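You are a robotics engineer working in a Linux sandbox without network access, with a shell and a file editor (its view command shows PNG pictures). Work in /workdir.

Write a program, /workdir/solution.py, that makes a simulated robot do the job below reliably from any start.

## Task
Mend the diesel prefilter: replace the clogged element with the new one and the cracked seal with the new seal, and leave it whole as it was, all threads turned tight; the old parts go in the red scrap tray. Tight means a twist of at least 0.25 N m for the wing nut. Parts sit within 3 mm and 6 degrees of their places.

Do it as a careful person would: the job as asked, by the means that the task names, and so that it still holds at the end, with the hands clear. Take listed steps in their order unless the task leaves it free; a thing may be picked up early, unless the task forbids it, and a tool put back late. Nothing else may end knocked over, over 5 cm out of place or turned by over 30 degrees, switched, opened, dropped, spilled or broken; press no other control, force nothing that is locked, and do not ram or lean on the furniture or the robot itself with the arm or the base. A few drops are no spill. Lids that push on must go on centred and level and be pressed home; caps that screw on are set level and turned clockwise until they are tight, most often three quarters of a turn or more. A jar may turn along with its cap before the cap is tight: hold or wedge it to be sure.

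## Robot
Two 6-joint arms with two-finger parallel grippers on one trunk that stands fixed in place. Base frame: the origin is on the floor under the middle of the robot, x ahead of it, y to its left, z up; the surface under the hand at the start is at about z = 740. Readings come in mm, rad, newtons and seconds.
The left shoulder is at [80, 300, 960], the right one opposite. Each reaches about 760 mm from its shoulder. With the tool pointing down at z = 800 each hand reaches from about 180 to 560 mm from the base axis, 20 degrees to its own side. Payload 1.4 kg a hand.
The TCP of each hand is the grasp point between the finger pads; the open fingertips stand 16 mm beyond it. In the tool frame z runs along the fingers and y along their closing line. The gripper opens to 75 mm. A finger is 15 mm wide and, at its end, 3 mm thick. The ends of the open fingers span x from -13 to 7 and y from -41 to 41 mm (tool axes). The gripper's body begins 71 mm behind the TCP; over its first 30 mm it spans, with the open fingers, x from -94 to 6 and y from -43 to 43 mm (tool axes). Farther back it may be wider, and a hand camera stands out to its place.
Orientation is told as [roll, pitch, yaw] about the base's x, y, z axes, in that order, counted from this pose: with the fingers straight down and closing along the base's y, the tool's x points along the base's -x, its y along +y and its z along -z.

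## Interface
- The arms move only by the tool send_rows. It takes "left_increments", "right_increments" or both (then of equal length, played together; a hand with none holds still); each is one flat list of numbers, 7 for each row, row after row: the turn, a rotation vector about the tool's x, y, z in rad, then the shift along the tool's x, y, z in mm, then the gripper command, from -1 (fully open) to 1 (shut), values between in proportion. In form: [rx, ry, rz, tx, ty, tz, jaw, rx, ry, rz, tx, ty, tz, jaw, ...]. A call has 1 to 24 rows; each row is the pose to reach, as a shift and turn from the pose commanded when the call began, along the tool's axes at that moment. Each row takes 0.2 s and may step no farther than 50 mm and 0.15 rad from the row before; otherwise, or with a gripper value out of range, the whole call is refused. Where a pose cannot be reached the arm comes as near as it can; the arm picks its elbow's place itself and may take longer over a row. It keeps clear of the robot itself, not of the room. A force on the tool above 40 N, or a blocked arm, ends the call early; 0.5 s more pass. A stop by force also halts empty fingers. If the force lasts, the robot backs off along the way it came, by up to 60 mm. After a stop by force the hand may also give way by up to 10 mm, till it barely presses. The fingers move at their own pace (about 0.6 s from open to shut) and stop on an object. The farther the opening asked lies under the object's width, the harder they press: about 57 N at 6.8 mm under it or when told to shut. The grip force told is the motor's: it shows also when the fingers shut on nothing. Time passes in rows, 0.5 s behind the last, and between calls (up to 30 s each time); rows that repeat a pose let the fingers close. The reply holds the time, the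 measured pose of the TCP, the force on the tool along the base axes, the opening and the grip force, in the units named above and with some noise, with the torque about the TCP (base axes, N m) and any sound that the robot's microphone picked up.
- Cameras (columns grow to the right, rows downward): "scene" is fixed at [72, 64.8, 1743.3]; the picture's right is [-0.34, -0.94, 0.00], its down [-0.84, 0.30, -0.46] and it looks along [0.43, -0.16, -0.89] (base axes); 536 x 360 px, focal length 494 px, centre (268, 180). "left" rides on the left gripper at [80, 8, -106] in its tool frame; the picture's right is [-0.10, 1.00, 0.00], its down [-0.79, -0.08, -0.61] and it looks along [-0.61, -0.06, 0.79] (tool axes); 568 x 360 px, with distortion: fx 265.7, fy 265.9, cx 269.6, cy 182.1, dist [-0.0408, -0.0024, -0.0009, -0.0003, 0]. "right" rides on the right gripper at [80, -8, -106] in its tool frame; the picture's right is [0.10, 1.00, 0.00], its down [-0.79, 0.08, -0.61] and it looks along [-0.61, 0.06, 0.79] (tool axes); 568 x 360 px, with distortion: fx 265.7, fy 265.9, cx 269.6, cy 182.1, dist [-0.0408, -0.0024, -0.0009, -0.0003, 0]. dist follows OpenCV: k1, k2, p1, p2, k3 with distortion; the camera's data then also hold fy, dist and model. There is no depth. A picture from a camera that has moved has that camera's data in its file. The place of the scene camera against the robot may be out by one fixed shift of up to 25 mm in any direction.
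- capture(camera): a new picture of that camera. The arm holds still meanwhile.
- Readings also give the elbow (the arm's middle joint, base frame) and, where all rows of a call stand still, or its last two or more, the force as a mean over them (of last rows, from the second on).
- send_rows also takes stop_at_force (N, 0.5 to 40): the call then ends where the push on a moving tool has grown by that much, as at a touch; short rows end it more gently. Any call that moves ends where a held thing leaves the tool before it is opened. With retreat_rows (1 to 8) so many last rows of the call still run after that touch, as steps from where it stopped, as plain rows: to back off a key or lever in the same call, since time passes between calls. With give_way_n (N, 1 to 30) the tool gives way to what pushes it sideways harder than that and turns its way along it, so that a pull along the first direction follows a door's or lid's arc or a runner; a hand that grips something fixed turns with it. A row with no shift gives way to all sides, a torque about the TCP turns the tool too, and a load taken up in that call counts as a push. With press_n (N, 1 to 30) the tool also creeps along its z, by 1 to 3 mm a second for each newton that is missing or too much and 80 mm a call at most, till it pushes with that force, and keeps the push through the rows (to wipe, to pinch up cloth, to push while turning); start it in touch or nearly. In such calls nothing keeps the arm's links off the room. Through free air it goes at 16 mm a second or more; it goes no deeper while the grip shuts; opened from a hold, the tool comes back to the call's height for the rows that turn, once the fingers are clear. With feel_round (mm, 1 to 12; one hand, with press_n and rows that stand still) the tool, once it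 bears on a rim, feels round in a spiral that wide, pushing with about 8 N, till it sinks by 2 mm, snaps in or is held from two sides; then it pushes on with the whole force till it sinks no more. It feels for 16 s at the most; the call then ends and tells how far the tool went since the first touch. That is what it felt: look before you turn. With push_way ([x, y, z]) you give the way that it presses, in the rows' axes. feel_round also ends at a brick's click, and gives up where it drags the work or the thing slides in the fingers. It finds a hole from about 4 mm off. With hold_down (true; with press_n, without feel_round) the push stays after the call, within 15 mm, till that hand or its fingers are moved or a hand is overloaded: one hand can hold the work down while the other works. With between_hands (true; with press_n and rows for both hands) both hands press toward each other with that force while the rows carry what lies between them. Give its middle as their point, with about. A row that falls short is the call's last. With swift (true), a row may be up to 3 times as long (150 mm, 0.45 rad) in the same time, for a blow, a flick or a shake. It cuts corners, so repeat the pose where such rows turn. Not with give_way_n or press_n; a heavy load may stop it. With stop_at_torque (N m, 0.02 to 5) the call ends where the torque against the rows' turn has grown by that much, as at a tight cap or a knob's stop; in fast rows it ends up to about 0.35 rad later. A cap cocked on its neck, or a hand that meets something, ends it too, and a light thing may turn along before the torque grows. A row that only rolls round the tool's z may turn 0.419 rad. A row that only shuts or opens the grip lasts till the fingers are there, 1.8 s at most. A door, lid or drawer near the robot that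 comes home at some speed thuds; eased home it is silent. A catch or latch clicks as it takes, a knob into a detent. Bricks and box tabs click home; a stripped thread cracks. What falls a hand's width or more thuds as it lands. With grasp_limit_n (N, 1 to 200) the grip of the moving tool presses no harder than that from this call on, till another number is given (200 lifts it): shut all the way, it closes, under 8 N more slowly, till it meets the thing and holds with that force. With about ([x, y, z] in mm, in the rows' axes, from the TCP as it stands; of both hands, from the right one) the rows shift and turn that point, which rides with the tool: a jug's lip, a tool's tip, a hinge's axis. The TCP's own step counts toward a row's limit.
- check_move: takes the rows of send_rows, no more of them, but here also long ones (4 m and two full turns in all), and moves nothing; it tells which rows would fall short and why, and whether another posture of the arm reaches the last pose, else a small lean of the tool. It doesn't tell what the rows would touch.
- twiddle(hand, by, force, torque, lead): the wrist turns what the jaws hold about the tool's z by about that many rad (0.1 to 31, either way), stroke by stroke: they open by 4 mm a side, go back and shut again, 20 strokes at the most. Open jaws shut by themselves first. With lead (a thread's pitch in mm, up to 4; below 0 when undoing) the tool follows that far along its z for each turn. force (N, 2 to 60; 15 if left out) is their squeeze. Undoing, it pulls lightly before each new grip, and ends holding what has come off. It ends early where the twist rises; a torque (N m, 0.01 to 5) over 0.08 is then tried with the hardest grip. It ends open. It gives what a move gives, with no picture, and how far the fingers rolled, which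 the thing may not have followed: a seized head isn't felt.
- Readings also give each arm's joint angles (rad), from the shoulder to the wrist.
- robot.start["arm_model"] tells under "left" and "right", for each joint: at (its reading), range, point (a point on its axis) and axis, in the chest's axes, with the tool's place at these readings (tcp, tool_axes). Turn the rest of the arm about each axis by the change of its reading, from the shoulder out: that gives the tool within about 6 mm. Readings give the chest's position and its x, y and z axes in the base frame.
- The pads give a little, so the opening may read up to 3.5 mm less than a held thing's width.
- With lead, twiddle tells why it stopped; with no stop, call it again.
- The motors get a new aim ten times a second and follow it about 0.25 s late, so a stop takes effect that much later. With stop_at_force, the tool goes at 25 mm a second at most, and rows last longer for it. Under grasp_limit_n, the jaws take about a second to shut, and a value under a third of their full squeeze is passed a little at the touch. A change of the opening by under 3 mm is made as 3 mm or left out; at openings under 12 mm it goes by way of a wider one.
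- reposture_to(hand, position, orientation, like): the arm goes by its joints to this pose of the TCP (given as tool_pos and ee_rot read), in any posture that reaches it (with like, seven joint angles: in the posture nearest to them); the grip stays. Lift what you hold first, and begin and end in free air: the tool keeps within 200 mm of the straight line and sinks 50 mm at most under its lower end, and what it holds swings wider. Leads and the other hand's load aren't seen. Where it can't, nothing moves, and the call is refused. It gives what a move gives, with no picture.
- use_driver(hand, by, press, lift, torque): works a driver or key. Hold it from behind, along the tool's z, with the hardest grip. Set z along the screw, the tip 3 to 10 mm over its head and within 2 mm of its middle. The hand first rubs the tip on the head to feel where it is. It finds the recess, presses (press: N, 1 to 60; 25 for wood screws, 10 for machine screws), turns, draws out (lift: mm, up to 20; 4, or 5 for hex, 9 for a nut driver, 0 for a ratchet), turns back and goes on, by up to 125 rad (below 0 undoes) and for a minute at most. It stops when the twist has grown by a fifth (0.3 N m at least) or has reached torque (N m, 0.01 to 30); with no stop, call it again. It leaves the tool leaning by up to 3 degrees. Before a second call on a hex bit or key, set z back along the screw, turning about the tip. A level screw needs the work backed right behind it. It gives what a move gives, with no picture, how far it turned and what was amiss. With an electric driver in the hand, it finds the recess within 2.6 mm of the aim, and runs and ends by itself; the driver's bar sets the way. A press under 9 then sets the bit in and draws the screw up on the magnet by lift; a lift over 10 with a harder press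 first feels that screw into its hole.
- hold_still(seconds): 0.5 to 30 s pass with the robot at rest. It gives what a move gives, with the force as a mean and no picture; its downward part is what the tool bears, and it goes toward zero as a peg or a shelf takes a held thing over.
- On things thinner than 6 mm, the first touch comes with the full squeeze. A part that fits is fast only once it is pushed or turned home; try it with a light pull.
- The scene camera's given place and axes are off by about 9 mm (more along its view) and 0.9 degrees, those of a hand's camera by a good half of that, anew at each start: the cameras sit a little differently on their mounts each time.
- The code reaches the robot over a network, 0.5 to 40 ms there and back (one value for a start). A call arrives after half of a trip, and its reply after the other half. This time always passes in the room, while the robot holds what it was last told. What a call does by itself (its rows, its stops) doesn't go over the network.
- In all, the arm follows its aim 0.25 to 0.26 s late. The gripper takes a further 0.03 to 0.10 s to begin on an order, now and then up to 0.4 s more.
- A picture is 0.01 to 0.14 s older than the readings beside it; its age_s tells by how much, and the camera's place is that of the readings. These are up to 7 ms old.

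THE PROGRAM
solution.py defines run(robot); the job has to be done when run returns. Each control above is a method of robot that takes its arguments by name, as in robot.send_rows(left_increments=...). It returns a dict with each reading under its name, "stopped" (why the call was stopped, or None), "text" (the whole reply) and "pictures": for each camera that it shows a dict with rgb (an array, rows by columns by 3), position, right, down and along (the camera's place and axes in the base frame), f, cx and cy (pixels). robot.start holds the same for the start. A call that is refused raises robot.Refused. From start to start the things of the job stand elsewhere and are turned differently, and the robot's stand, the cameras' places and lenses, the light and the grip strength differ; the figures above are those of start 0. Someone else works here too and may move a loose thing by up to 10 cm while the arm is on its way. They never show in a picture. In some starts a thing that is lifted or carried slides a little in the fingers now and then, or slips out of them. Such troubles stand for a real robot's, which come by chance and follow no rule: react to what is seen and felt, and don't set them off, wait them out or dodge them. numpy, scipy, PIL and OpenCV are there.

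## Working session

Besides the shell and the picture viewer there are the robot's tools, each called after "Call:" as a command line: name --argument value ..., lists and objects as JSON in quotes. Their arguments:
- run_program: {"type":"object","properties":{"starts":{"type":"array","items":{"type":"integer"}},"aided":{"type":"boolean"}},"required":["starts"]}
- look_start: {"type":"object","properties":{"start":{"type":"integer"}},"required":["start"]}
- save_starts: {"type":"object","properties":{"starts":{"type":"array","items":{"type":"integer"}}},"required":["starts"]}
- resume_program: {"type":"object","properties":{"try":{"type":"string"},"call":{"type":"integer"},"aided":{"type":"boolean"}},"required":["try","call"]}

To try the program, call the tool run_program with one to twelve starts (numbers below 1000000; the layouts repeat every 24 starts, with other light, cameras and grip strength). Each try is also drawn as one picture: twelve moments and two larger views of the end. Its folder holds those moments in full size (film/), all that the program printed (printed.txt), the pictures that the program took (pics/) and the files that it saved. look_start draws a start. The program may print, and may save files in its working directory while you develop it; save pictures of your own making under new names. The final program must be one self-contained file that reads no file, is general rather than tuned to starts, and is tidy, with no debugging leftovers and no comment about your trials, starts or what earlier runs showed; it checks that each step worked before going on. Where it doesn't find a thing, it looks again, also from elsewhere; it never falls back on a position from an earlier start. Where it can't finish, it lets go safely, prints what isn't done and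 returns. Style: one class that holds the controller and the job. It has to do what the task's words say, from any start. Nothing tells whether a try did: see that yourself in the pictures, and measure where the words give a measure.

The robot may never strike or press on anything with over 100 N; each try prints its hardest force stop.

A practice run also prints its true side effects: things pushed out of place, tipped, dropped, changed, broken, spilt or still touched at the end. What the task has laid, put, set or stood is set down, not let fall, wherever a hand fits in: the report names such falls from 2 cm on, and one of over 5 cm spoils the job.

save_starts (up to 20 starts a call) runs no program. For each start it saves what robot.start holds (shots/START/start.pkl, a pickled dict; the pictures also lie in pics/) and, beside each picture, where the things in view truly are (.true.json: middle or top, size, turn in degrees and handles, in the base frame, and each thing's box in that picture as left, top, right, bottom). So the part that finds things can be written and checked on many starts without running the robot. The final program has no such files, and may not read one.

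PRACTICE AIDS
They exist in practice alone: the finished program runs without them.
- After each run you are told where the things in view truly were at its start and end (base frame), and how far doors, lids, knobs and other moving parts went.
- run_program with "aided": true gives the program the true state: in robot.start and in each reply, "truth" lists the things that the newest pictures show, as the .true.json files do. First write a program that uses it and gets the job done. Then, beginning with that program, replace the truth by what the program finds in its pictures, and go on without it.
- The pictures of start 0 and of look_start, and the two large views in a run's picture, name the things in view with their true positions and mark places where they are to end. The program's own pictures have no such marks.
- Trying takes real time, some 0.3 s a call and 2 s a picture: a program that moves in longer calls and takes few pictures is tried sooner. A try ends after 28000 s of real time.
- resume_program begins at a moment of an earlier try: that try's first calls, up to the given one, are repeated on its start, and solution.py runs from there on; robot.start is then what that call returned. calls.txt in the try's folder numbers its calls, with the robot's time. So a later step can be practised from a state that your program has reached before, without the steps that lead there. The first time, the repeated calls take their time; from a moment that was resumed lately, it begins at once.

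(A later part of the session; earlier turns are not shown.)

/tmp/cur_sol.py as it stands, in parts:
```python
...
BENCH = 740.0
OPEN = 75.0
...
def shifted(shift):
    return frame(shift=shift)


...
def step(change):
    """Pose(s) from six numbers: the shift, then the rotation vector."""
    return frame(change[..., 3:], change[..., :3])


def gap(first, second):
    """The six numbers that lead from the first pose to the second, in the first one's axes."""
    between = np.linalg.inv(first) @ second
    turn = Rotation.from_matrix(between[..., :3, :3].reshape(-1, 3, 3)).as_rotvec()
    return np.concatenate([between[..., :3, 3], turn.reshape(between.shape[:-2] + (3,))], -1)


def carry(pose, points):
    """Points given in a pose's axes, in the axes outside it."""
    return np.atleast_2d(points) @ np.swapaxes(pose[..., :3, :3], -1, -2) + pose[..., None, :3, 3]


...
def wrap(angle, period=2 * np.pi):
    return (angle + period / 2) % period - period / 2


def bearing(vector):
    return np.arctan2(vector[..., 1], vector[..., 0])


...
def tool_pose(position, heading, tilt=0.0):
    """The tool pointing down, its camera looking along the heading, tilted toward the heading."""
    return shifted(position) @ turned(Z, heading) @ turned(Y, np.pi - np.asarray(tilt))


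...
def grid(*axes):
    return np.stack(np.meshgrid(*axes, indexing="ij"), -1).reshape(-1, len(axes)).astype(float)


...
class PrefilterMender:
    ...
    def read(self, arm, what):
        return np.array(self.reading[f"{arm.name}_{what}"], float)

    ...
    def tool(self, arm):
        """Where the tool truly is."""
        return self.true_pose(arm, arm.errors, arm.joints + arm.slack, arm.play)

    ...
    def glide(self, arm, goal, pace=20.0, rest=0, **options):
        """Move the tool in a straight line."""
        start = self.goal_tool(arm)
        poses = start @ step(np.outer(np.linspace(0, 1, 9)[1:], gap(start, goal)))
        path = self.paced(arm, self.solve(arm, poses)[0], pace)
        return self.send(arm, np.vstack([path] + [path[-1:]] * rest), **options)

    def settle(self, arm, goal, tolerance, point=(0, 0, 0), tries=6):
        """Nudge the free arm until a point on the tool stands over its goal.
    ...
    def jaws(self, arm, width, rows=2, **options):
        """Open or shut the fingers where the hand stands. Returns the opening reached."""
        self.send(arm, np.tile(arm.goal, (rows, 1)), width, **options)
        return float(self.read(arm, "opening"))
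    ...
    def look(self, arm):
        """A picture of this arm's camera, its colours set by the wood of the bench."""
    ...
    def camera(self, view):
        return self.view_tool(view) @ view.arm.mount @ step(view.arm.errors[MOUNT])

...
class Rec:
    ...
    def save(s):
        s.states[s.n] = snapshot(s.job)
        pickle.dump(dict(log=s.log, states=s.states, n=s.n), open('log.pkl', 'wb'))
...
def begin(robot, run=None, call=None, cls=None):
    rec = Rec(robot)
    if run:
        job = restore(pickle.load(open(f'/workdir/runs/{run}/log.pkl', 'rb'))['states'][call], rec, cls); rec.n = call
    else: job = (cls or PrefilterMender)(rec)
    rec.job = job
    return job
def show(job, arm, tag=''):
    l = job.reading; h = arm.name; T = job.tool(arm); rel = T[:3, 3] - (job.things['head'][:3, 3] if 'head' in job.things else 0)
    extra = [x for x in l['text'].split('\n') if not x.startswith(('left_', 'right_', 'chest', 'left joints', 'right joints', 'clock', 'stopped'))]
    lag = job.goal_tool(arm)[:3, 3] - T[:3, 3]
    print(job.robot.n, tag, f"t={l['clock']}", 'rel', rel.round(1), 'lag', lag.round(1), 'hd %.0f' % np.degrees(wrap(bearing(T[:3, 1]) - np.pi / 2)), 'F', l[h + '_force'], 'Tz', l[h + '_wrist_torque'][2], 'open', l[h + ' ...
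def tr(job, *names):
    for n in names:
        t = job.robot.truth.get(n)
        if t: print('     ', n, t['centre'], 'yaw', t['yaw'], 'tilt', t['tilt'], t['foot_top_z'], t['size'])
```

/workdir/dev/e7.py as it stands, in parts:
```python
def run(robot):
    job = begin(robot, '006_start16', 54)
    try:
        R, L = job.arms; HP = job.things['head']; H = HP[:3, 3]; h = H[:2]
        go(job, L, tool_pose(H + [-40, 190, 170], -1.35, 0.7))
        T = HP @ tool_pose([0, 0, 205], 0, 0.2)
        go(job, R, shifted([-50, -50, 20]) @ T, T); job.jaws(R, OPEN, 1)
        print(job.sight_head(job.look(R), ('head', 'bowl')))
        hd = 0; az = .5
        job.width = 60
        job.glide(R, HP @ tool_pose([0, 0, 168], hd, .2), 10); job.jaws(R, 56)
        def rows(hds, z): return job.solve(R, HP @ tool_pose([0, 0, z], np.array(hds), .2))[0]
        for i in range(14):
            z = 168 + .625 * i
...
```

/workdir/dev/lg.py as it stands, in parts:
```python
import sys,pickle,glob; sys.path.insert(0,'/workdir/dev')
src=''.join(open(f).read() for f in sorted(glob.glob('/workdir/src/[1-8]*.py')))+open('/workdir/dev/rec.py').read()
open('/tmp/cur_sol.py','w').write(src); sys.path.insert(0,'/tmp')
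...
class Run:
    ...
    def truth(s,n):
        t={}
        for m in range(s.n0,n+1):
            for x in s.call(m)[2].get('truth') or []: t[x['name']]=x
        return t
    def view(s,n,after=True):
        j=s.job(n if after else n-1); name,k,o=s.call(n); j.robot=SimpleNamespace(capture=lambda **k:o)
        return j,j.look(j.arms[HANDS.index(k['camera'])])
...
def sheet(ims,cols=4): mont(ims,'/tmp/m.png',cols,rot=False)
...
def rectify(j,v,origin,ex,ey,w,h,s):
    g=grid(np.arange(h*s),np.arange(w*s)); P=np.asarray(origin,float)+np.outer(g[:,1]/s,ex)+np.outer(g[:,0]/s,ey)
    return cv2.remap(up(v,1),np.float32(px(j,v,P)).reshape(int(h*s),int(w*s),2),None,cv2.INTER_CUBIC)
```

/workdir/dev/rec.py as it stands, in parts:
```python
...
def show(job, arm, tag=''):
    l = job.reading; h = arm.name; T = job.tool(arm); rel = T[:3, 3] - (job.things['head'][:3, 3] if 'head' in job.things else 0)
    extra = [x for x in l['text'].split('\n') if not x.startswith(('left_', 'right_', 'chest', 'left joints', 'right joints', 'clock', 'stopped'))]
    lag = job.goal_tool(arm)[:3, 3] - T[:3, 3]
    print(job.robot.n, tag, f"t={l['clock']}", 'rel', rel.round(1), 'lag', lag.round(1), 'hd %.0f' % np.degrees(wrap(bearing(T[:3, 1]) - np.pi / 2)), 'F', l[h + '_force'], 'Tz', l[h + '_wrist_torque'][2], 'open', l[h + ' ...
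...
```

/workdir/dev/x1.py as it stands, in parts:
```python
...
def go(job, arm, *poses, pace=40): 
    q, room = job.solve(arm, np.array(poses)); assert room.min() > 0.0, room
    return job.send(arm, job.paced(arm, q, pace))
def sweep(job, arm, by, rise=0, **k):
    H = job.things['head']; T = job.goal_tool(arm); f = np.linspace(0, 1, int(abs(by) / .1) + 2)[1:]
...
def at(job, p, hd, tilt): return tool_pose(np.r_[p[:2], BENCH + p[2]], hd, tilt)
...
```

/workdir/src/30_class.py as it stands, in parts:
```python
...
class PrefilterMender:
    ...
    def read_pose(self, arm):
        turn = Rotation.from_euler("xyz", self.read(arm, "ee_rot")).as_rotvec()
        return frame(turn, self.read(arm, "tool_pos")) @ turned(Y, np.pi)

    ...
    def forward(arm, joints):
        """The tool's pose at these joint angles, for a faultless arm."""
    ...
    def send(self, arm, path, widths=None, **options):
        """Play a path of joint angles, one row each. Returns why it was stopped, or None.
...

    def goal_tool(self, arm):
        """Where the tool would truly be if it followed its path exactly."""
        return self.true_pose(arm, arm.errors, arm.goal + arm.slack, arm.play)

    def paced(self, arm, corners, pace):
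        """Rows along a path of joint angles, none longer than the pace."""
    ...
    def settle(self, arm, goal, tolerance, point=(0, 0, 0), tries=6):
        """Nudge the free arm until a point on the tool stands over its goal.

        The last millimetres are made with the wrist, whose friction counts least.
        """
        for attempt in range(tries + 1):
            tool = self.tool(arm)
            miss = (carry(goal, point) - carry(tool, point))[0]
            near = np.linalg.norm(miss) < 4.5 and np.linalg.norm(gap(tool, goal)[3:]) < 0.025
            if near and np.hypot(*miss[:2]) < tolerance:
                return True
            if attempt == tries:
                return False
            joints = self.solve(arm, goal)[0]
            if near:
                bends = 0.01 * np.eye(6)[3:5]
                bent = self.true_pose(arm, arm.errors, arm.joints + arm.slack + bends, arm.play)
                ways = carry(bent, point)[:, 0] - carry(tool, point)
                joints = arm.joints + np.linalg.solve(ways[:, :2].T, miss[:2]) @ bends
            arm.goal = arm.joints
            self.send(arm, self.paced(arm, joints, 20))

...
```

View /tmp/m.png

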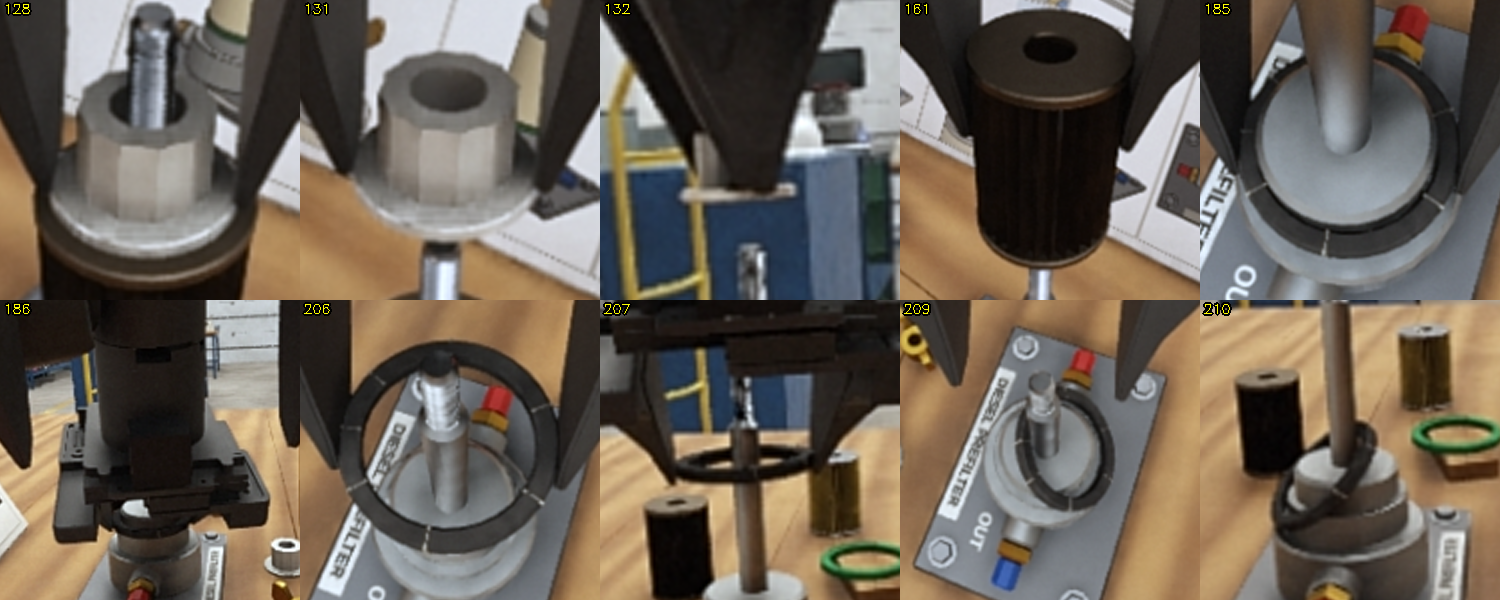

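```bash
cd /workdir && cat > /tmp/a.py <<'E'
import sys; sys.path.insert(0,'/workdir/dev')
from lg import *
ims=[]
def gridded(im,x0,y0,s,sx=1,sy=1,st=20):
    im=np.clip(255*(im/255.)**.6,0,255).astype(np.uint8)
    for k in range(0,im.shape[1],int(st*s)): im[::4,k]=(0,255,255); cv2.putText(im,str(int(x0+sx*k/s)),(k+1,10),0,.33,(255,0,0),1)
    for k in range(0,im.shape[0],int(st*s)): im[k,::4]=(0,255,255); cv2.putText(im,str(int(y0+sy*k/s)),(1,k+10),0,.33,(255,0,0),1)
    return im
r=Run('009'); j,v=r.view(67); T=j.tool(j.arms[0])
ims.append(gridded(rectify(j,v,carry(T,[-140,0,-260])[0],T[:3,0],T[:3,2],280,300,2),-140,-260,2))
r=Run('011'); j,v=r.view(169); T=j.tool(j.arms[0]); print(carry(np.linalg.inv(T),j.camera(v)[:3,3]))
ims.append(gridded(rectify(j,v,carry(T,[-140,0,-260])[0],T[:3,0],T[:3,2],280,300,2),-140,-260,2))
sheet(ims,2)
E
python3 /tmp/a.py
```

```text
[[ -80.65  306.68 -106.82]]
```

View /tmp/m.png

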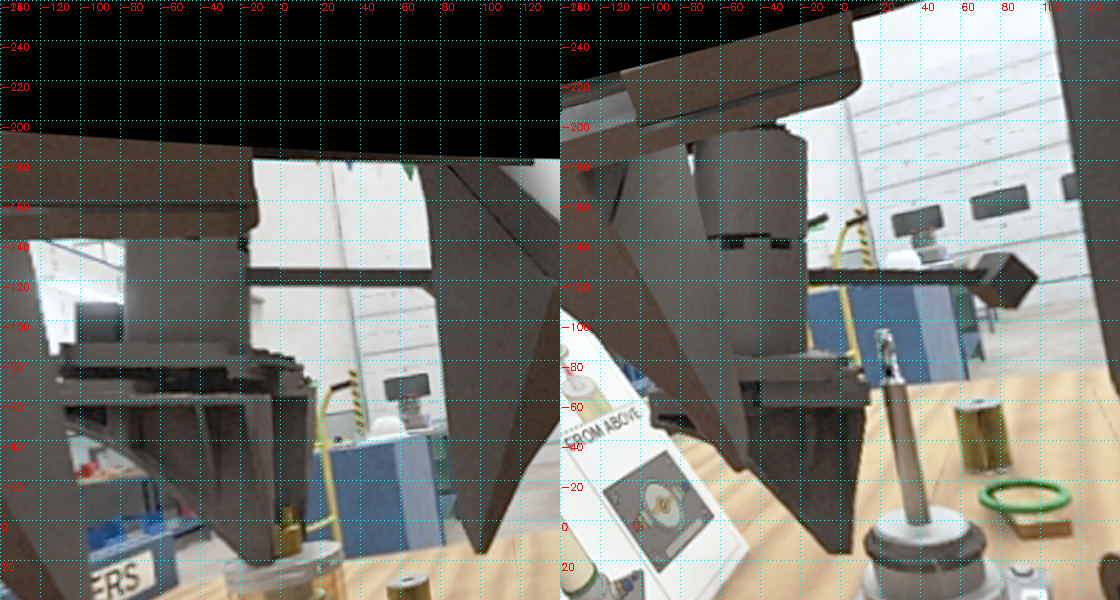

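```bash
cd /workdir
cat >> dev/x1.py <<'E'
def tpos(job, n): t = job.robot.truth[n]; return np.array([*t['centre'][:2], sum(t['foot_top_z']) / 2 - BENCH])
E
cat > dev/e9.py <<'E'
def run(robot):
    job = begin(robot, '012_start16', 176)
    try:
        R, L = job.arms; HP = job.things['head']; H = HP[:3, 3]; h = H[:2]; az = .5
        for y, z in ((-100, 770), (-100, 830), (-100, 900), (0, 780), (-250, 780), (-480, 780), (-550, 780)):
            rows = gap(R.aim, tool_pose(grid(np.arange(290, 130, -10), [y], [z]), 0, 0))
            o = job.robot.check_move(right_increments=np.c_[rows[:, 3:], rows[:, :3], -np.ones(len(rows))].ravel().tolist()); print(y, z, o['text'][:230].replace('\n', '|'))
        hd = az + 1.3; t = -.25
        job.glide(R, at(job, [*h, 56], hd, t), 10); job.settle(R, at(job, [*h, 56], hd, t), 1); show(job, R, 'at seal')
        job.jaws(R, 0, grasp_limit_n=20); show(job, R, 'shut 20')
        for z in (98, 130, 190): 
            if job.glide(R, at(job, [*h, z], hd, t), 10, rest=2): show(job, R, 'LOST'); job.look(R); tr(job, 'cracked seal'); return
            show(job, R, 'seal up'); job.look(R); tr(job, 'cracked seal')
        go(job, R, at(job, [400, 20, 190], hd, 0)); job.glide(R, at(job, [400, 20, 40], hd, t), 35); job.look(R); job.glide(R, at(job, [400, 20, 18], hd, t), 6); show(job, R, 'seal down')
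        job.jaws(R, OPEN); job.glide(R, at(job, [400, 20, 70], hd, 0)); job.look(R); tr(job, 'cracked seal')
        p = tpos(job, 'new seal'); hd = np.radians(-73 + 180 - 20)
        go(job, R, at(job, [380, 20, 220], hd, 0), at(job, [*p[:2], 220], hd, 0)); job.glide(R, at(job, [*p[:2], 70], hd, t), 35, rest=1); job.look(R)
        job.glide(R, at(job, [*p[:2], 25], hd, t), 10); job.settle(R, at(job, [*p[:2], 25], hd, t), 1); show(job, R, 'at new'); job.look(R)
        job.jaws(R, 0, grasp_limit_n=20); show(job, R, 'shut 20'); job.look(R); tr(job, 'new seal', 'seal rest')
    finally: job.robot.save()
E
dev/mk x1.py e9.py; python3 - <<'E'
import json
for t in json.load(open('/workdir/shots/16/pics/000_scene.true.json')):
    print(t)
E
```

```text
time_s
things
```

```bash
cd /workdir && python3 - <<'E'
import json
for t in json.load(open('/workdir/shots/16/pics/000_right.true.json'))['things']:
    if 'seal' in t['name']: print(t)
E
python3 dev/mont.py shots/16/pics/000_right.png -r
```

```text
{'name': 'new seal', 'centre': [362.0, -267.0, 755.0], 'size': [58.0, 58.0, 6.0], 'yaw': -73.0, 'tilt': 0, 'foot_top_z': [752.0, 758.0], 'box': [283, 7, 357, 86]}
{'name': 'cracked seal', 'centre': [400.0, -100.0, 793.0], 'size': [58.0, 58.0, 6.0], 'yaw': -90.0, 'tilt': 0, 'foot_top_z': [790.0, 796.0], 'box': [469, 104, 545, 168]}
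{'name': 'seal rest', 'centre': [362.0, -267.0, 746.0], 'size': [80.0, 32.0, 12.0], 'yaw': -73.0, 'tilt': 0, 'foot_top_z': [740.0, 752.0], 'box': [268, 15, 370, 76]}
```

View /tmp/m.png

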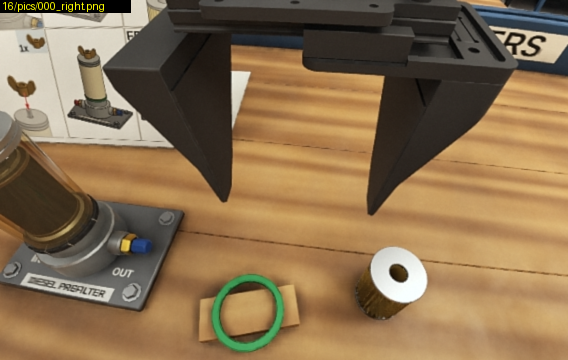

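```bash
cd /workdir && python3 - <<'E'
s=open('dev/e9.py').read()
s=s.replace("[*p[:2], 25]","[*p[:2], 22]").replace("    finally:","""        job.glide(R, at(job, [*p[:2], 200], hd, t), 25); show(job, R, 'up')
        def over(name, hd, t, z):
            go(job, R, at(job, [*h, z], hd, t)); job.jaws(R, R.width, 1); job.look(R); job.look(L); show(job, R, 'over'); tr(job, name)
            d = tpos(job, name)[:2] - [400, -100] - (job.tool(R)[:2, 3] - h); job.settle(R, at(job, [*(h - d), z], hd, t), .7); return h - d
        hd = az + 1.3; g = over('new seal', hd, t, 190)
        for z in (80, 70, 64, 58, 52, 46, 40, 30): job.glide(R, at(job, [*g, z], hd, t), 10, rest=2); show(job, R, 'seal down'); job.look(R); tr(job, 'new seal')
        job.glide(R, at(job, [*g, job.tool(R)[2, 3] - BENCH], hd, t)); job.jaws(R, OPEN); job.glide(R, at(job, [*h, 105], hd, t)); job.look(R); job.look(L); tr(job, 'new seal')
        job.glide(R, at(job, [*h, 200], hd, t))
    finally:""")
s=s.replace("p = tpos(job, 'new seal');","p = tpos(job, 'new seal') + [-7, 10, 0];")
open('dev/e9.py','w').write(s)
E
dev/mk x1.py e9.py; cat > /tmp/a.py <<'E'
import sys; sys.path.insert(0,'/workdir/dev')
from lg import *
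j=Run('012').job(176); H=j.things['head']; print(H, carry(H,[-38,-167,0]))
E
python3 /tmp/a.py
```

```text
[[  1.     0.02   0.   397.22]
 [ -0.02   1.     0.   -87.96]
 [  0.     0.     1.   740.  ]
 [  0.     0.     0.     1.  ]] [[ 355.06 -253.96  740.  ]]
```

```bash
cd /workdir && python3 - <<'E'
s=open('dev/x1.py').read()
s=s[:s.index("def tpos")]+'''def tpos(job, n):
    t = job.robot.truth[n]; H = job.things['head']; c = np.round(H[:2, 3] / 50) * 50
    return carry(H, [*(t['centre'][:2] - c), sum(t['foot_top_z']) / 2 - BENCH])[0] - BENCH * Z
'''
open('dev/x1.py','w').write(s)
s=open('dev/e9.py').read()
s=s.replace(" + [-7, 10, 0]","").replace("tpos(job, name)[:2] - [400, -100] - (job.tool(R)[:2, 3] - h)","tpos(job, name)[:2] - job.tool(R)[:2, 3]")
open('dev/e9.py','w').write(s)
E
dev/mk x1.py e9.py
```

```text
(no output)
```

Call:
resume_program --try "012_start16" --call 176 --aided true

```text
start 16: the program ran to its end; ended at 263 s after 20 calls; force stops 0; side effects: pf seal old was dropped, not set down; picture: runs/013_start16/film.png
truly, at the start (base frame, mm): new seal middle [362.0, -267.0, 755.0], turned -73.0 degrees; new element middle [391.0, -376.0, 770.0], turned 51.0 degrees; element collar middle [400.0, -100.0, 872.0], turned -90.0 degrees; filter bowl middle [400.0, -100.0, 842.0], turned -90.0 degrees; wing nut middle [400.0, -100.0, 899.0], turned -90.0 degrees; clogged element middle [400.0, -100.0, 833.0], turned -90.0 degrees; cracked seal middle [400.0, -100.0, 793.0], turned -90.0 degrees; scrap top [400.0, 170.0, 744.0], turned -90.0 degrees; seal rest middle [362.0, -267.0, 746.0], turned -73.0 degrees; red scrap tray middle [400.0, 170.0, 755.0], turned -90.0 degrees; leaflet middle [626.0, 26.0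, 873.0], turned -86.0 degrees
truly, at the end (base frame, mm): new seal middle [362.0, -267.0, 755.0], turned -73.0 degrees; new element middle [391.0, -376.0, 770.0], turned 51.0 degrees; element collar middle [303.0, -130.0, 749.0], turned -106.0 degrees; filter bowl middle [258.0, -210.0, 786.0], turned -77.0 degrees; wing nut middle [298.0, -58.0, 752.0], turned 142.0 degrees; clogged element middle [479.0, -249.0, 770.0], turned -119.0 degrees; cracked seal middle [410.0, -98.0, 800.0], turned -75.0 degrees; scrap top [400.0, 170.0, 744.0], turned -90.0 degrees; red scrap tray middle [400.0, 170.0, 755.0], turned -90.0 degrees; seal rest middle [362.0, -267.0, 746.0], turned -73.0 degrees; leaflet middle [626.0, 26.0, 873.0], turned -86.0 degrees
-100 770 right hand would fall short: row 14, 15, 16 (row 14: the arm would meet the robot's body; short by 13.0 mm and 0.0 rad; no clear posture reaches the last pose from here)
-100 830 right hand would fall short: row 14, 15, 16 (row 14: the arm would meet the robot's body; short by 13.0 mm and 0.0 rad; no clear posture reaches the last pose from here)
-100 900 every row is in reach
0 780 right hand would fall short: row 1, 2, 3, 4, 5, 6, 7, 8, 9, 10, 11, 12, 13, 14, 15, 16 (row 1: the arm would meet the other arm; short by 140.0 mm and 1.623 rad; no clear posture reaches the last pose from here)
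-250 780 right hand would fall short: row 12, 13, 14, 15, 16 (row 12: the arm would meet the robot's body; short by 11.0 mm and 0.0 rad; no clear posture reaches the last pose from here)
-480 780 right hand would fall short: row 14, 15, 16 (row 14: the arm would meet the robot's body; short by 10.0 mm and 0.0 rad; no clear posture reaches the last pose from here; it does with the tool turned by [0.262, 0.0, 0.0] rad about 
-550 780 every row is in reach
189 at seal t=255.0 rel [-0.  -0.5 58.2] lag [-0.1  0.4 -1. ] hd 104 F [1.1, -0.1, -2.1] Tz -0.01 open 74.6 0.0  
190 shut 20 t=257.1 rel [-0.5 -0.6 57.4] lag [ 0.6  0.3 -0.1] hd 104 F [-0.5, -2.1, 0.1] Tz -0.03 open 57.0 17.0  
191 seal up t=259.1 rel [-0.4  0.5 98.5] lag [ 0.1 -0.3 -0.8] hd 103 F [-1.1, -1.2, -0.8] Tz 0.04 open 56.6 16.7  
      cracked seal [401.0, -99.0, 834.0] yaw -89.0 tilt 8 [826.0, 842.0] [58.0, 58.0, 6.0]
193 seal up t=260.9 rel [  0.1   0.6 127.6] lag [-0.1 -0.6  2.4] hd 103 F [0.9, 0.8, -1.6] Tz -0.01 open 56.6 16.5  
      cracked seal [401.0, -99.0, 863.0] yaw -89.0 tilt 8 [855.0, 871.0] [58.0, 58.0, 6.0]
195 LOST t=263.2 rel [ -0.6   0.9 189.7] lag [0. 0. 0.] hd 104 F [4.0, 4.1, 0.2] Tz -0.03 open 36.6 0.0 stopped in row 9 (right hand): the held thing left the tool; the commanded pose is now the measured one 
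      cracked seal [410.0, -98.0, 800.0] yaw -75.0 tilt 37 [778.0, 821.0] [58.0, 58.0, 6.0]
```

```bash
cd /workdir; cut -c1-250 runs/013_start16/printed.txt | head -22
```

```text
-100 770 right hand would fall short: row 14, 15, 16 (row 14: the arm would meet the robot's body; short by 13.0 mm and 0.0 rad; no clear posture reaches the last pose from here)
-100 830 right hand would fall short: row 14, 15, 16 (row 14: the arm would meet the robot's body; short by 13.0 mm and 0.0 rad; no clear posture reaches the last pose from here)
-100 900 every row is in reach
0 780 right hand would fall short: row 1, 2, 3, 4, 5, 6, 7, 8, 9, 10, 11, 12, 13, 14, 15, 16 (row 1: the arm would meet the other arm; short by 140.0 mm and 1.623 rad; no clear posture reaches the last pose from here)
-250 780 right hand would fall short: row 12, 13, 14, 15, 16 (row 12: the arm would meet the robot's body; short by 11.0 mm and 0.0 rad; no clear posture reaches the last pose from here)
-480 780 right hand would fall short: row 14, 15, 16 (row 14: the arm would meet the robot's body; short by 10.0 mm and 0.0 rad; no clear posture reaches the last pose from here; it does with the tool turned by [0.262, 0.0, 0.0] rad about 
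-550 780 every row is in reach
189 at seal t=255.0 rel [-0.  -0.5 58.2] lag [-0.1  0.4 -1. ] hd 104 F [1.1, -0.1, -2.1] Tz -0.01 open 74.6 0.0  
190 shut 20 t=257.1 rel [-0.5 -0.6 57.4] lag [ 0.6  0.3 -0.1] hd 104 F [-0.5, -2.1, 0.1] Tz -0.03 open 57.0 17.0  
191 seal up t=259.1 rel [-0.4  0.5 98.5] lag [ 0.1 -0.3 -0.8] hd 103 F [-1.1, -1.2, -0.8] Tz 0.04 open 56.6 16.7  
      cracked seal [401.0, -99.0, 834.0] yaw -89.0 tilt 8 [826.0, 842.0] [58.0, 58.0, 6.0]
193 seal up t=260.9 rel [  0.1   0.6 127.6] lag [-0.1 -0.6  2.4] hd 103 F [0.9, 0.8, -1.6] Tz -0.01 open 56.6 16.5  
      cracked seal [401.0, -99.0, 863.0] yaw -89.0 tilt 8 [855.0, 871.0] [58.0, 58.0, 6.0]
195 LOST t=263.2 rel [ -0.6   0.9 189.7] lag [0. 0. 0.] hd 104 F [4.0, 4.1, 0.2] Tz -0.03 open 36.6 0.0 stopped in row 9 (right hand): the held thing left the tool; the commanded pose is now the measured one 
      cracked seal [410.0, -98.0, 800.0] yaw -75.0 tilt 37 [778.0, 821.0] [58.0, 58.0, 6.0]
```

```bash
cd /workdir
python3 - <<'E'
s=open('dev/e9.py').read()
a=s.index("        for y, z in"); b=s.index("        go(job, R, at(job, [400, 20, 190]")
s=s[:a]+"""        hd = .2; t = -.12; p = tpos(job, 'cracked seal'); job.jaws(R, OPEN)
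        go(job, L, tool_pose(H + [-20, 290, 170], -1.45, 0.7))
        job.glide(R, at(job, [*p[:2], 190], hd, 0), 20, rest=1); job.look(R); job.glide(R, at(job, [*p[:2], 110], hd, t), 20, rest=1); job.look(R)
        job.glide(R, at(job, [*p[:2], 64], hd, t), 10); job.jaws(R, 0, grasp_limit_n=20); show(job, R, 'shut 20'); job.look(R)
        job.glide(R, at(job, [*p[:2], 200], hd, 0), 15); show(job, R, 'up'); job.look(R); tr(job, 'cracked seal')
"""+s[b:]
s=s.replace("'012_start16', 176","'013_start16', 196").replace("[400, 20, 18]","[400, 20, 24]")
s=s.replace("        job.glide(R, at(job, [*p[:2], 22], hd, t), 10);","        go(job, L, tool_pose(H + [-40, 190, 170], -1.35, 0.7))\n        job.glide(R, at(job, [*p[:2], 22], hd, t), 10);")
s=s.replace("    finally:","""        def mount(name, zg, hd0, hd, t, seat, force=20):
            p = tpos(job, name)
            go(job, R, shifted(Z * (BENCH + 215 - job.tool(R)[2, 3])) @ job.tool(R), at(job, [*p[:2], 220], hd0, t)); job.glide(R, at(job, [*p[:2], zg + 60], hd0, t), 35, rest=1); job.look(R); p = tpos(job, name)
            job.glide(R, at(job, [*p[:2], zg], hd0, t), 15); job.jaws(R, 0, grasp_limit_n=force); show(job, R, 'got ' + name); job.look(R); tr(job, name)
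            job.glide(R, at(job, [*p[:2], zg + 175], hd0, t), 35)
            g = over(name, hd, t, zg + 170)
            for z in (zg + 152, zg + seat + 16, zg + seat - 6):
                if z <= zg + 152: job.glide(R, at(job, [*g, z], hd, t), 8, rest=2); show(job, R, 'down'); job.look(R); job.look(L); tr(job, name)
            if name != 'wing nut': job.glide(R, job.tool(R)); job.jaws(R, OPEN); job.glide(R, at(job, [*h, 200], hd, t)); job.look(R); tr(job, name)
        mount('new element', 52, .5, az, .3, 63)
        mount('element collar', 25, -.5, az, .3, 123)
        mount('filter bowl', 78, az, az, .3, 56)
    finally:""")
open('dev/e9.py','w').write(s)
E
dev/mk x1.py e9.py
```

```text
(no output)
```

Call:
resume_program --try "013_start16" --call 196 --aided true

```text
start 16: the program crashed; ended at 278 s after 11 calls; force stops 0; side effects: none; picture: runs/014_start16/film.png
truly, at the start (base frame, mm): new seal middle [362.0, -267.0, 755.0], turned -73.0 degrees; new element middle [391.0, -376.0, 770.0], turned 51.0 degrees; element collar middle [400.0, -100.0, 872.0], turned -90.0 degrees; filter bowl middle [400.0, -100.0, 842.0], turned -90.0 degrees; wing nut middle [400.0, -100.0, 899.0], turned -90.0 degrees; clogged element middle [400.0, -100.0, 833.0], turned -90.0 degrees; cracked seal middle [400.0, -100.0, 793.0], turned -90.0 degrees; scrap top [400.0, 170.0, 744.0], turned -90.0 degrees; seal rest middle [362.0, -267.0, 746.0], turned -73.0 degrees; red scrap tray middle [400.0, 170.0, 755.0], turned -90.0 degrees; leaflet middle [626.0, 26.0, 873.0], turned -86.0 degrees
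truly, at the end (base frame, mm): new seal middle [362.0, -267.0, 755.0], turned -73.0 degrees; new element middle [391.0, -376.0, 770.0], turned 51.0 degrees; element collar middle [303.0, -130.0, 749.0], turned -106.0 degrees; filter bowl middle [258.0, -210.0, 786.0], turned -77.0 degrees; wing nut middle [298.0, -58.0, 752.0], turned 142.0 degrees; clogged element middle [479.0, -249.0, 770.0], turned -119.0 degrees; cracked seal middle [399.0, -101.0, 802.0], turned -70.0 degrees; scrap top [400.0, 170.0, 744.0], turned -90.0 degrees; red scrap tray middle [400.0, 170.0, 755.0], turned -90.0 degrees; seal rest middle [362.0, -267.0, 746.0], turned -73.0 degrees; leaflet middle [626.0, 26.0, 873.0], turned -86.0 degrees
204 shut 20 t=275.2 rel [ 7.8  1.2 60.8] lag [2.5 0.2 3.2] hd 12 F [-2.5, -0.3, 0.4] Tz 0.01 open 57.0 16.3  
206 up t=278.3 rel [  9.6   0.5 199.1] lag [0. 0. 0.] hd 12 F [-10.8, -6.3, -2.9] Tz 0.09 open 42.2 0.0 stopped in row 10 (right hand): the held thing left the tool; the commanded pose is now the measured one 
      cracked seal [399.0, -101.0, 802.0] yaw -70.0 tilt 18 [787.0, 816.0] [58.0, 58.0, 6.0]
Traceback (most recent call last):
  File "solution.py", line 835, in run
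    go(job, R, at(job, [400, 20, 190], hd, 0)); job.glide(R, at(job, [400, 20, 40], hd, t), 35); job.look(R); job.glide(R, at(job, [400, 20, 24], hd, t), 6); show(job, R, 'seal down')
    ~~^^^^^^^^^^^^^^^^^^^^^^^^^^^^^^^^^^^^^^^^
  File "solution.py", line 811, in go
    q, room = job.solve(arm, np.array(poses)); assert room.min() > 0.0, room
                                                      ^^^^^^^^^^^^^^^^
AssertionError: [-0.31]
```

```bash
cd /workdir; cut -c1-150 runs/014_start16/printed.txt | head -36
```

```text
204 shut 20 t=275.2 rel [ 7.8  1.2 60.8] lag [2.5 0.2 3.2] hd 12 F [-2.5, -0.3, 0.4] Tz 0.01 open 57.0 16.3  
206 up t=278.3 rel [  9.6   0.5 199.1] lag [0. 0. 0.] hd 12 F [-10.8, -6.3, -2.9] Tz 0.09 open 42.2 0.0 stopped in row 10 (right hand): the held thing
      cracked seal [399.0, -101.0, 802.0] yaw -70.0 tilt 18 [787.0, 816.0] [58.0, 58.0, 6.0]
Traceback (most recent call last):
  File "solution.py", line 835, in run
    go(job, R, at(job, [400, 20, 190], hd, 0)); job.glide(R, at(job, [400, 20, 40], hd, t), 35); job.look(R); job.glide(R, at(job, [400, 20, 24], hd, 
    ~~^^^^^^^^^^^^^^^^^^^^^^^^^^^^^^^^^^^^^^^^
  File "solution.py", line 811, in go
    q, room = job.solve(arm, np.array(poses)); assert room.min() > 0.0, room
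                                                      ^^^^^^^^^^^^^^^^
AssertionError: [-0.31]
```

```bash
cd /workdir && python3 - <<'E'
s=open('dev/e9.py').read()
s=s.replace("""job.jaws(R, 0, grasp_limit_n=20); show(job, R, 'shut 20'); job.look(R)
        job.glide(R, at(job, [*p[:2], 200], hd, 0), 15); show(job, R, 'up'); job.look(R); tr(job, 'cracked seal')""","""job.jaws(R, 54.5); show(job, R, 'shut 54.5'); job.look(R)
        for z in (140, 160, 175, 190, 200): job.glide(R, at(job, [*p[:2], z], hd, 0), 15, rest=2); show(job, R, 'up'); job.look(R); tr(job, 'cracked seal')
        hd = 2.3""")
s=s.replace("job.jaws(R, 0, grasp_limit_n=20); show(job, R, 'shut 20'); job.look(R); tr(job, 'new seal', 'seal rest')","job.jaws(R, 54.5); show(job, R, 'shut'); job.look(R); tr(job, 'new seal', 'seal rest')")
s=s.replace("[400, 20,","[330, 30,").replace("[380, 20, 220]","[330, -30, 220]")
open('dev/e9.py','w').write(s)
E
dev/mk x1.py e9.py
```

```text
(no output)
```

Call:
resume_program --try "013_start16" --call 196 --aided true

```text
start 16: the program ran to its end; ended at 409 s after 159 calls; force stops 1, the hardest at 40 N; side effects: pf seal old was dropped, not set down; picture: runs/015_start16/film.png
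truly, at the start (base frame, mm): new seal middle [362.0, -267.0, 755.0], turned -73.0 degrees; new element middle [391.0, -376.0, 770.0], turned 51.0 degrees; element collar middle [400.0, -100.0, 872.0], turned -90.0 degrees; filter bowl middle [400.0, -100.0, 842.0], turned -90.0 degrees; wing nut middle [400.0, -100.0, 899.0], turned -90.0 degrees; clogged element middle [400.0, -100.0, 833.0], turned -90.0 degrees; cracked seal middle [400.0, -100.0, 793.0], turned -90.0 degrees; scrap top [400.0, 170.0, 744.0], turned -90.0 degrees; seal rest middle [362.0, -267.0, 746.0], turned -73.0 degrees; red scrap tray middle [400.0, 170.0, 755.0], turned -90.0 degrees; leaflet middle [626.0, 26.0, 873.0], turned -86.0 degrees
truly, at the end (base frame, mm): new seal middle [368.0, -262.0, 755.0], turned -85.0 degrees; new element middle [400.0, -100.0, 839.0], turned 44.0 degrees; element collar middle [303.0, -130.0, 749.0], turned -106.0 degrees; filter bowl middle [400.0, -100.0, 855.0], turned -76.0 degrees; wing nut middle [298.0, -58.0, 752.0], turned 142.0 degrees; clogged element middle [479.0, -249.0, 770.0], turned -119.0 degrees; cracked seal middle [412.0, -99.0, 806.0], turned -86.0 degrees; scrap top [400.0, 170.0, 744.0], turned -90.0 degrees; red scrap tray middle [400.0, 170.0, 755.0], turned -90.0 degrees; seal rest middle [361.0, -267.0, 746.0], turned -73.0 degrees; leaflet middle [626.0, 26.0, 873.0], turned -86.0 degrees
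element collar [303.0, -130.0, 749.0] yaw -106.0 tilt 0 [740.0, 759.0] [34.0, 34.0, 19.0]
306 over t=368.8 rel [  1.2   0.9 189.6] lag [-1.2 -0.9  5.7] hd 29 F [-2.2, -0.4, -1.3] Tz -0.02 open 0.0 0.0  ['stops so far: 1, the hardest at 40 N']
      element collar [303.0, -130.0, 749.0] yaw -106.0 tilt 0 [740.0, 759.0] [34.0, 34.0, 19.0]
313 down t=376.0 rel [ 99.5  29.7 167. ] lag [-0.5 -1.   9.9] hd 29 F [4.4, 1.7, 0.1] Tz -0.01 open 0.0 0.0  ['stops so far: 1, the hardest at 40 N']
      element collar [303.0, -130.0, 749.0] yaw -106.0 tilt 0 [740.0, 759.0] [34.0, 34.0, 19.0]
316 down t=377.4 rel [100.   30.4 156.1] lag [-0.8 -2.3  7.9] hd 29 F [2.1, 1.5, 1.3] Tz 0.01 open 0.0 0.0  ['stops so far: 1, the hardest at 40 N']
      element collar [303.0, -130.0, 749.0] yaw -106.0 tilt 0 [740.0, 759.0] [34.0, 34.0, 19.0]
319 down t=379.1 rel [100.3  30.9 136.2] lag [-1.1 -2.8  6. ] hd 29 F [0.3, -0.1, 0.7] Tz 0.0 open 0.0 0.0  ['stops so far: 1, the hardest at 40 N']
      element collar [303.0, -130.0, 749.0] yaw -106.0 tilt 0 [740.0, 759.0] [34.0, 34.0, 19.0]
      element collar [303.0, -130.0, 749.0] yaw -106.0 tilt 0 [740.0, 759.0] [34.0, 34.0, 19.0]
330 got filter bowl t=390.6 rel [-144.5 -105.    69.9] lag [-0.2 -1.4  8.1] hd 29 F [0.4, 0.9, 0.7] Tz 0.0 open 54.6 16.3  ['stops so far: 1, the hardest at 40 N']
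      filter bowl [257.0, -210.0, 786.0] yaw -77.0 tilt 0 [740.0, 832.0] [56.0, 56.0, 92.0]
336 over t=394.6 rel [  0.9   0.5 237.9] lag [-0.3 -1.6 10.3] hd 29 F [-1.6, -2.4, -1.5] Tz 0.03 open 54.6 16.7  ['stops so far: 1, the hardest at 40 N']
      filter bowl [400.0, -100.0, 954.0] yaw -77.0 tilt 0 [908.0, 1000.0] [56.0, 56.0, 92.0]
343 down t=400.7 rel [ -0.2   0.1 220.8] lag [1.2 0.6 9.3] hd 29 F [2.0, 0.2, -1.2] Tz -0.01 open 54.6 16.2  ['stops so far: 1, the hardest at 40 N']
      filter bowl [399.0, -101.0, 937.0] yaw -77.0 tilt 1 [891.0, 984.0] [56.0, 56.0, 92.0]
346 down t=403.9 rel [  0.3   1.3 140.7] lag [ 0.7 -0.9  9.4] hd 29 F [-4.5, -2.5, -0.4] Tz -0.02 open 54.6 16.3  ['stops so far: 1, the hardest at 40 N']
      filter bowl [400.0, -100.0, 857.0] yaw -77.0 tilt 0 [811.0, 903.0] [56.0, 56.0, 92.0]
349 down t=406.1 rel [  0.9   1.6 137.4] lag [-0.  -1.  -9.4] hd 29 F [1.6, -0.5, 11.6] Tz 0.01 open 54.4 17.3  ['stops so far: 1, the hardest at 40 N']
      filter bowl [400.0, -100.0, 855.0] yaw -77.0 tilt 1 [808.0, 901.0] [56.0, 56.0, 92.0]
      filter bowl [400.0, -100.0, 855.0] yaw -76.0 tilt 0 [809.0, 901.0] [56.0, 56.0, 92.0]
```

```bash
cd /workdir; cut -c1-150 runs/015_start16/printed.txt | head -44
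```

```text
204 shut 54.5 t=275.2 rel [ 7.9  1.7 62. ] lag [2.2 0.  2. ] hd 12 F [9.1, 6.2, 0.5] Tz -0.1 open 57.3 16.5  
206 up t=277.4 rel [  9.2  -0.1 136.1] lag [1.4 0.7 3.6] hd 11 F [0.5, 1.3, -0.7] Tz 0.0 open 57.3 16.7  
      cracked seal [411.0, -100.0, 875.0] yaw -74.0 tilt 17 [862.0, 887.0] [58.0, 58.0, 6.0]
208 up t=278.8 rel [  9.4   1.8 158.2] lag [ 0.5 -0.1  1.7] hd 12 F [0.1, -1.0, -0.3] Tz 0.04 open 57.3 17.3  
      cracked seal [412.0, -98.0, 897.0] yaw -74.0 tilt 17 [884.0, 909.0] [58.0, 58.0, 6.0]
210 up t=280.2 rel [ 10.2   1.9 172.2] lag [0. 0. 0.] hd 12 F [0.1, 0.2, 0.9] Tz 0.01 open 54.2 0.2 stopped in row 3 (right hand): the held thing left
      cracked seal [412.0, -98.0, 901.0] yaw -74.0 tilt 16 [888.0, 913.0] [58.0, 58.0, 6.0]
212 up t=281.6 rel [  9.5   1.7 190. ] lag [0.4 0.2 0. ] hd 11 F [-1.8, -1.2, -0.9] Tz 0.01 open 54.2 0.0  
      cracked seal [410.0, -100.0, 799.0] yaw -84.0 tilt 39 [776.0, 822.0] [58.0, 58.0, 6.0]
214 up t=282.7 rel [  9.9   1.6 198. ] lag [0.  0.4 1.9] hd 11 F [-1.6, -1.3, -1.9] Tz -0.03 open 54.2 0.0  
      cracked seal [410.0, -100.0, 799.0] yaw -86.0 tilt 39 [777.0, 820.0] [58.0, 58.0, 6.0]
219 seal down t=289.1 rel [-68.9 118.3 128.4] lag [0. 0. 0.] hd 132 F [0.0, -0.7, 0.5] Tz 0.02 open 54.2 0.0  ['right hand out of reach, approached as
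      cracked seal [410.0, -100.0, 799.0] yaw -86.0 tilt 39 [777.0, 820.0] [58.0, 58.0, 6.0]
229 at new t=300.2 rel [ -41.7 -166.1   18.5] lag [-0.3 -0.3  0.5] hd 87 F [0.3, -0.5, 3.6] Tz 0.06 open 75.0 0.1  
231 shut t=302.2 rel [ -42.6 -166.7   18.4] lag [0.5 0.7 0.7] hd 87 F [-2.3, -0.3, 0.2] Tz 0.0 open 54.1 1.3  
      new seal [362.0, -267.0, 755.0] yaw -73.0 tilt 0 [752.0, 758.0] [58.0, 58.0, 6.0]
      seal rest [362.0, -267.0, 746.0] yaw -73.0 tilt 0 [740.0, 752.0] [80.0, 32.0, 12.0]
233 up t=304.4 rel [ -42.9 -166.3  199.4] lag [0.6 0.2 0.2] hd 87 F [-2.6, -1.0, -4.2] Tz 0.04 open 53.9 0.1  ['heard: thud']
237 over t=306.7 rel [ -0.6   0.9 188.2] lag [ 1.  -1.4  2.2] hd 103 F [-1.7, -1.6, -1.3] Tz 0.02 open 53.9 0.0  
      new seal [368.0, -262.0, 755.0] yaw -85.0 tilt 0 [752.0, 758.0] [58.0, 58.0, 6.0]
244 seal down t=312.8 rel [ 12.3  73.6 182.4] lag [0. 0. 0.] hd 103 F [-1.5, -3.3, -0.2] Tz 0.01 open 53.9 0.1  ['right hand out of reach, approached 
      new seal [368.0, -262.0, 755.0] yaw -85.0 tilt 0 [752.0, 758.0] [58.0, 58.0, 6.0]
246 seal down t=313.6 rel [ 12.3  73.6 182.4] lag [0. 0. 0.] hd 103 F [-1.0, -2.3, -1.5] Tz 0.04 open 53.9 0.1  ['right hand out of reach, approached 
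      new seal [368.0, -262.0, 755.0] yaw -85.0 tilt 0 [752.0, 758.0] [58.0, 58.0, 6.0]
248 seal down t=314.4 rel [ 12.3  73.6 182.4] lag [0. 0. 0.] hd 103 F [-1.8, -3.5, -1.2] Tz -0.01 open 53.9 0.0  ['right hand out of reach, approached
      new seal [368.0, -262.0, 755.0] yaw -85.0 tilt 0 [752.0, 758.0] [58.0, 58.0, 6.0]
250 seal down t=315.2 rel [ 11.6  74.1 181.6] lag [0. 0. 0.] hd 103 F [-3.4, -4.8, -0.8] Tz 0.0 open 53.9 0.1  ['right hand out of reach, approached a
      new seal [368.0, -262.0, 755.0] yaw -85.0 tilt 0 [752.0, 758.0] [58.0, 58.0, 6.0]
252 seal down t=316.0 rel [ 11.8  74.2 181.7] lag [0. 0. 0.] hd 103 F [-1.9, -3.5, 0.4] Tz 0.04 open 53.9 0.1  ['right hand out of reach, approached a
      new seal [368.0, -262.0, 755.0] yaw -85.0 tilt 0 [752.0, 758.0] [58.0, 58.0, 6.0]
254 seal down t=316.8 rel [ 11.8  74.2 181.7] lag [0. 0. 0.] hd 103 F [-1.3, -3.2, -1.2] Tz 0.02 open 53.9 0.0  ['right hand out of reach, approached 
      new seal [368.0, -262.0, 755.0] yaw -85.0 tilt 0 [752.0, 758.0] [58.0, 58.0, 6.0]
256 seal down t=317.5 rel [ 11.8  74.2 181.7] lag [0. 0. 0.] hd 103 F [-1.7, -4.0, -1.6] Tz 0.02 open 53.9 0.0  ['right hand out of reach, approached 
      new seal [368.0, -262.0, 755.0] yaw -85.0 tilt 0 [752.0, 758.0] [58.0, 58.0, 6.0]
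258 seal down t=318.3 rel [ 11.8  74.2 181.7] lag [0. 0. 0.] hd 103 F [-1.2, -2.9, -1.6] Tz 0.0 open 53.9 0.0  ['right hand out of reach, approached a
      new seal [368.0, -262.0, 755.0] yaw -85.0 tilt 0 [752.0, 758.0] [58.0, 58.0, 6.0]
      new seal [368.0, -262.0, 755.0] yaw -85.0 tilt 0 [752.0, 758.0] [58.0, 58.0, 6.0]
270 got new element t=333.4 rel [ -18.3 -269.5   43.7] lag [ 2.2 -7.   8.3] hd 29 F [0.1, -0.2, 0.8] Tz 0.05 open 38.4 16.4  
      new element [388.0, -371.0, 770.0] yaw 48.0 tilt 0 [740.0, 800.0] [41.0, 41.0, 60.0]
276 over t=338.1 rel [ -0.4   6.4 218.9] lag [ 0.1 -5.9  3.4] hd 29 F [-0.4, -0.4, -0.3] Tz 0.01 open 38.2 16.6  
      new element [398.0, -94.0, 944.0] yaw 47.0 tilt 2 [913.0, 975.0] [41.0, 41.0, 60.0]
283 down t=344.2 rel [  0.    4.  205.1] lag [ 1.6 -3.8 -0.9] hd 29 F [2.8, 1.0, 6.7] Tz 0.03 open 38.2 16.6  
      new element [398.0, -97.0, 930.0] yaw 47.0 tilt 1 [900.0, 961.0] [41.0, 41.0, 60.0]
286 down t=347.2 rel [  1.2   3.2 129.1] lag [ 0.6 -3.4  2.1] hd 29 F [-0.8, -1.0, 1.3] Tz 0.04 open 38.1 16.9  
```

```bash
cd /workdir
python3 - <<'E'
s=open('/workdir/src/30_class.py').read()
s=s.replace('''    def goal_tool(self''','''    def trim(self, arm):
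        """In free air: put most of what the hand is off its path down to its command."""
        miss = gap(self.forward(arm, arm.goal), self.read_pose(arm))
        size = np.linalg.norm(miss / np.repeat([3, 0.02], 3))
        arm.aim = arm.aim @ step(miss * size ** 2 / (1 + size ** 2))
        arm.goal = arm.joints

    def goal_tool(self''')
s=s.replace('''            arm.goal = arm.joints
            self.send(arm, self.paced(arm, joints, 20))''','''            self.trim(arm)
            self.send(arm, self.paced(arm, joints, 20))''')
open('/workdir/src/30_class.py','w').write(s)
s=open('/workdir/dev/x1.py').read()
s=s.replace("    return job.send(arm, job.paced(arm, q, pace))\n","    s = job.send(arm, job.paced(arm, q, pace)); job.trim(arm); return s\n")
open('/workdir/dev/x1.py','w').write(s)
s=open('/workdir/dev/rec.py').read()
s=s.replace("'clock', 'stopped'))","'clock', 'stopped', 'stops so'))")
open('/workdir/dev/rec.py','w').write(s)
E
cat > dev/e10.py <<'E'
def run(robot):
    job = begin(robot, '013_start16', 196)
    try:
        R, L = job.arms; HP = job.things['head']; H = HP[:3, 3]; h = H[:2]; az = .5
        job.jaws(R, OPEN); go(job, L, tool_pose(H + [-20, 290, 170], -1.45, 0.7))
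        for f in (2, 200, 8):
            job.look(R); p = tpos(job, 'cracked seal'); hd = az + wrap(bearing(p[:2] - h) - az, np.pi); t = -.12 - .1 * (np.cos(hd - bearing(p[:2] - h)) < 0) - .1 * (np.hypot(*(p[:2] - h)) < 5)
            if np.hypot(*(p[:2] - h)) > 20: break
            job.glide(R, at(job, [*p[:2], 190], hd, 0), 20); job.glide(R, at(job, [*p[:2], 110], hd, t), 20); job.trim(R)
            job.glide(R, at(job, [*p[:2], 60], hd, t), 10); job.jaws(R, 0, grasp_limit_n=f); show(job, R, f'shut {f}')
            job.glide(R, at(job, [*h, 150], hd, 0), 15); job.glide(R, at(job, [*h, 180], hd, 0), 2); show(job, R, 'up'); job.look(R); job.jaws(R, 0, 5); show(job, R, 'up'); job.look(R); tr(job, 'cracked seal')
            job.glide(R, at(job, [*h, 110], hd, t), 15); job.glide(R, at(job, [*(h + [6, 3]), 85], hd, t), 15); show(job, R, 'down'); job.jaws(R, OPEN); job.glide(R, at(job, [*h, 190], hd, 0), 25)
        job.look(R); p = tpos(job, 'new seal'); hd = 1.5; t = 0
        go(job, R, at(job, [*p[:2], 200], hd, 0)); job.glide(R, at(job, [*p[:2], 70], hd, t), 35); job.trim(R); job.glide(R, at(job, [*p[:2], 22], hd, t), 10)
        for f in (2, 4, 8, 20, 200):
            job.jaws(R, 0, 4, grasp_limit_n=f); show(job, R, f'shut {f}'); job.glide(R, at(job, [*p[:2], 42], hd, t), 10, rest=10); show(job, R, 'lifted'); job.look(R); tr(job, 'new seal'); job.glide(R, at(job, [*p[:2], 22], hd, t), 10)
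    finally: job.robot.save()
E
dev/mk x1.py e10.py
```

```text
(no output)
```

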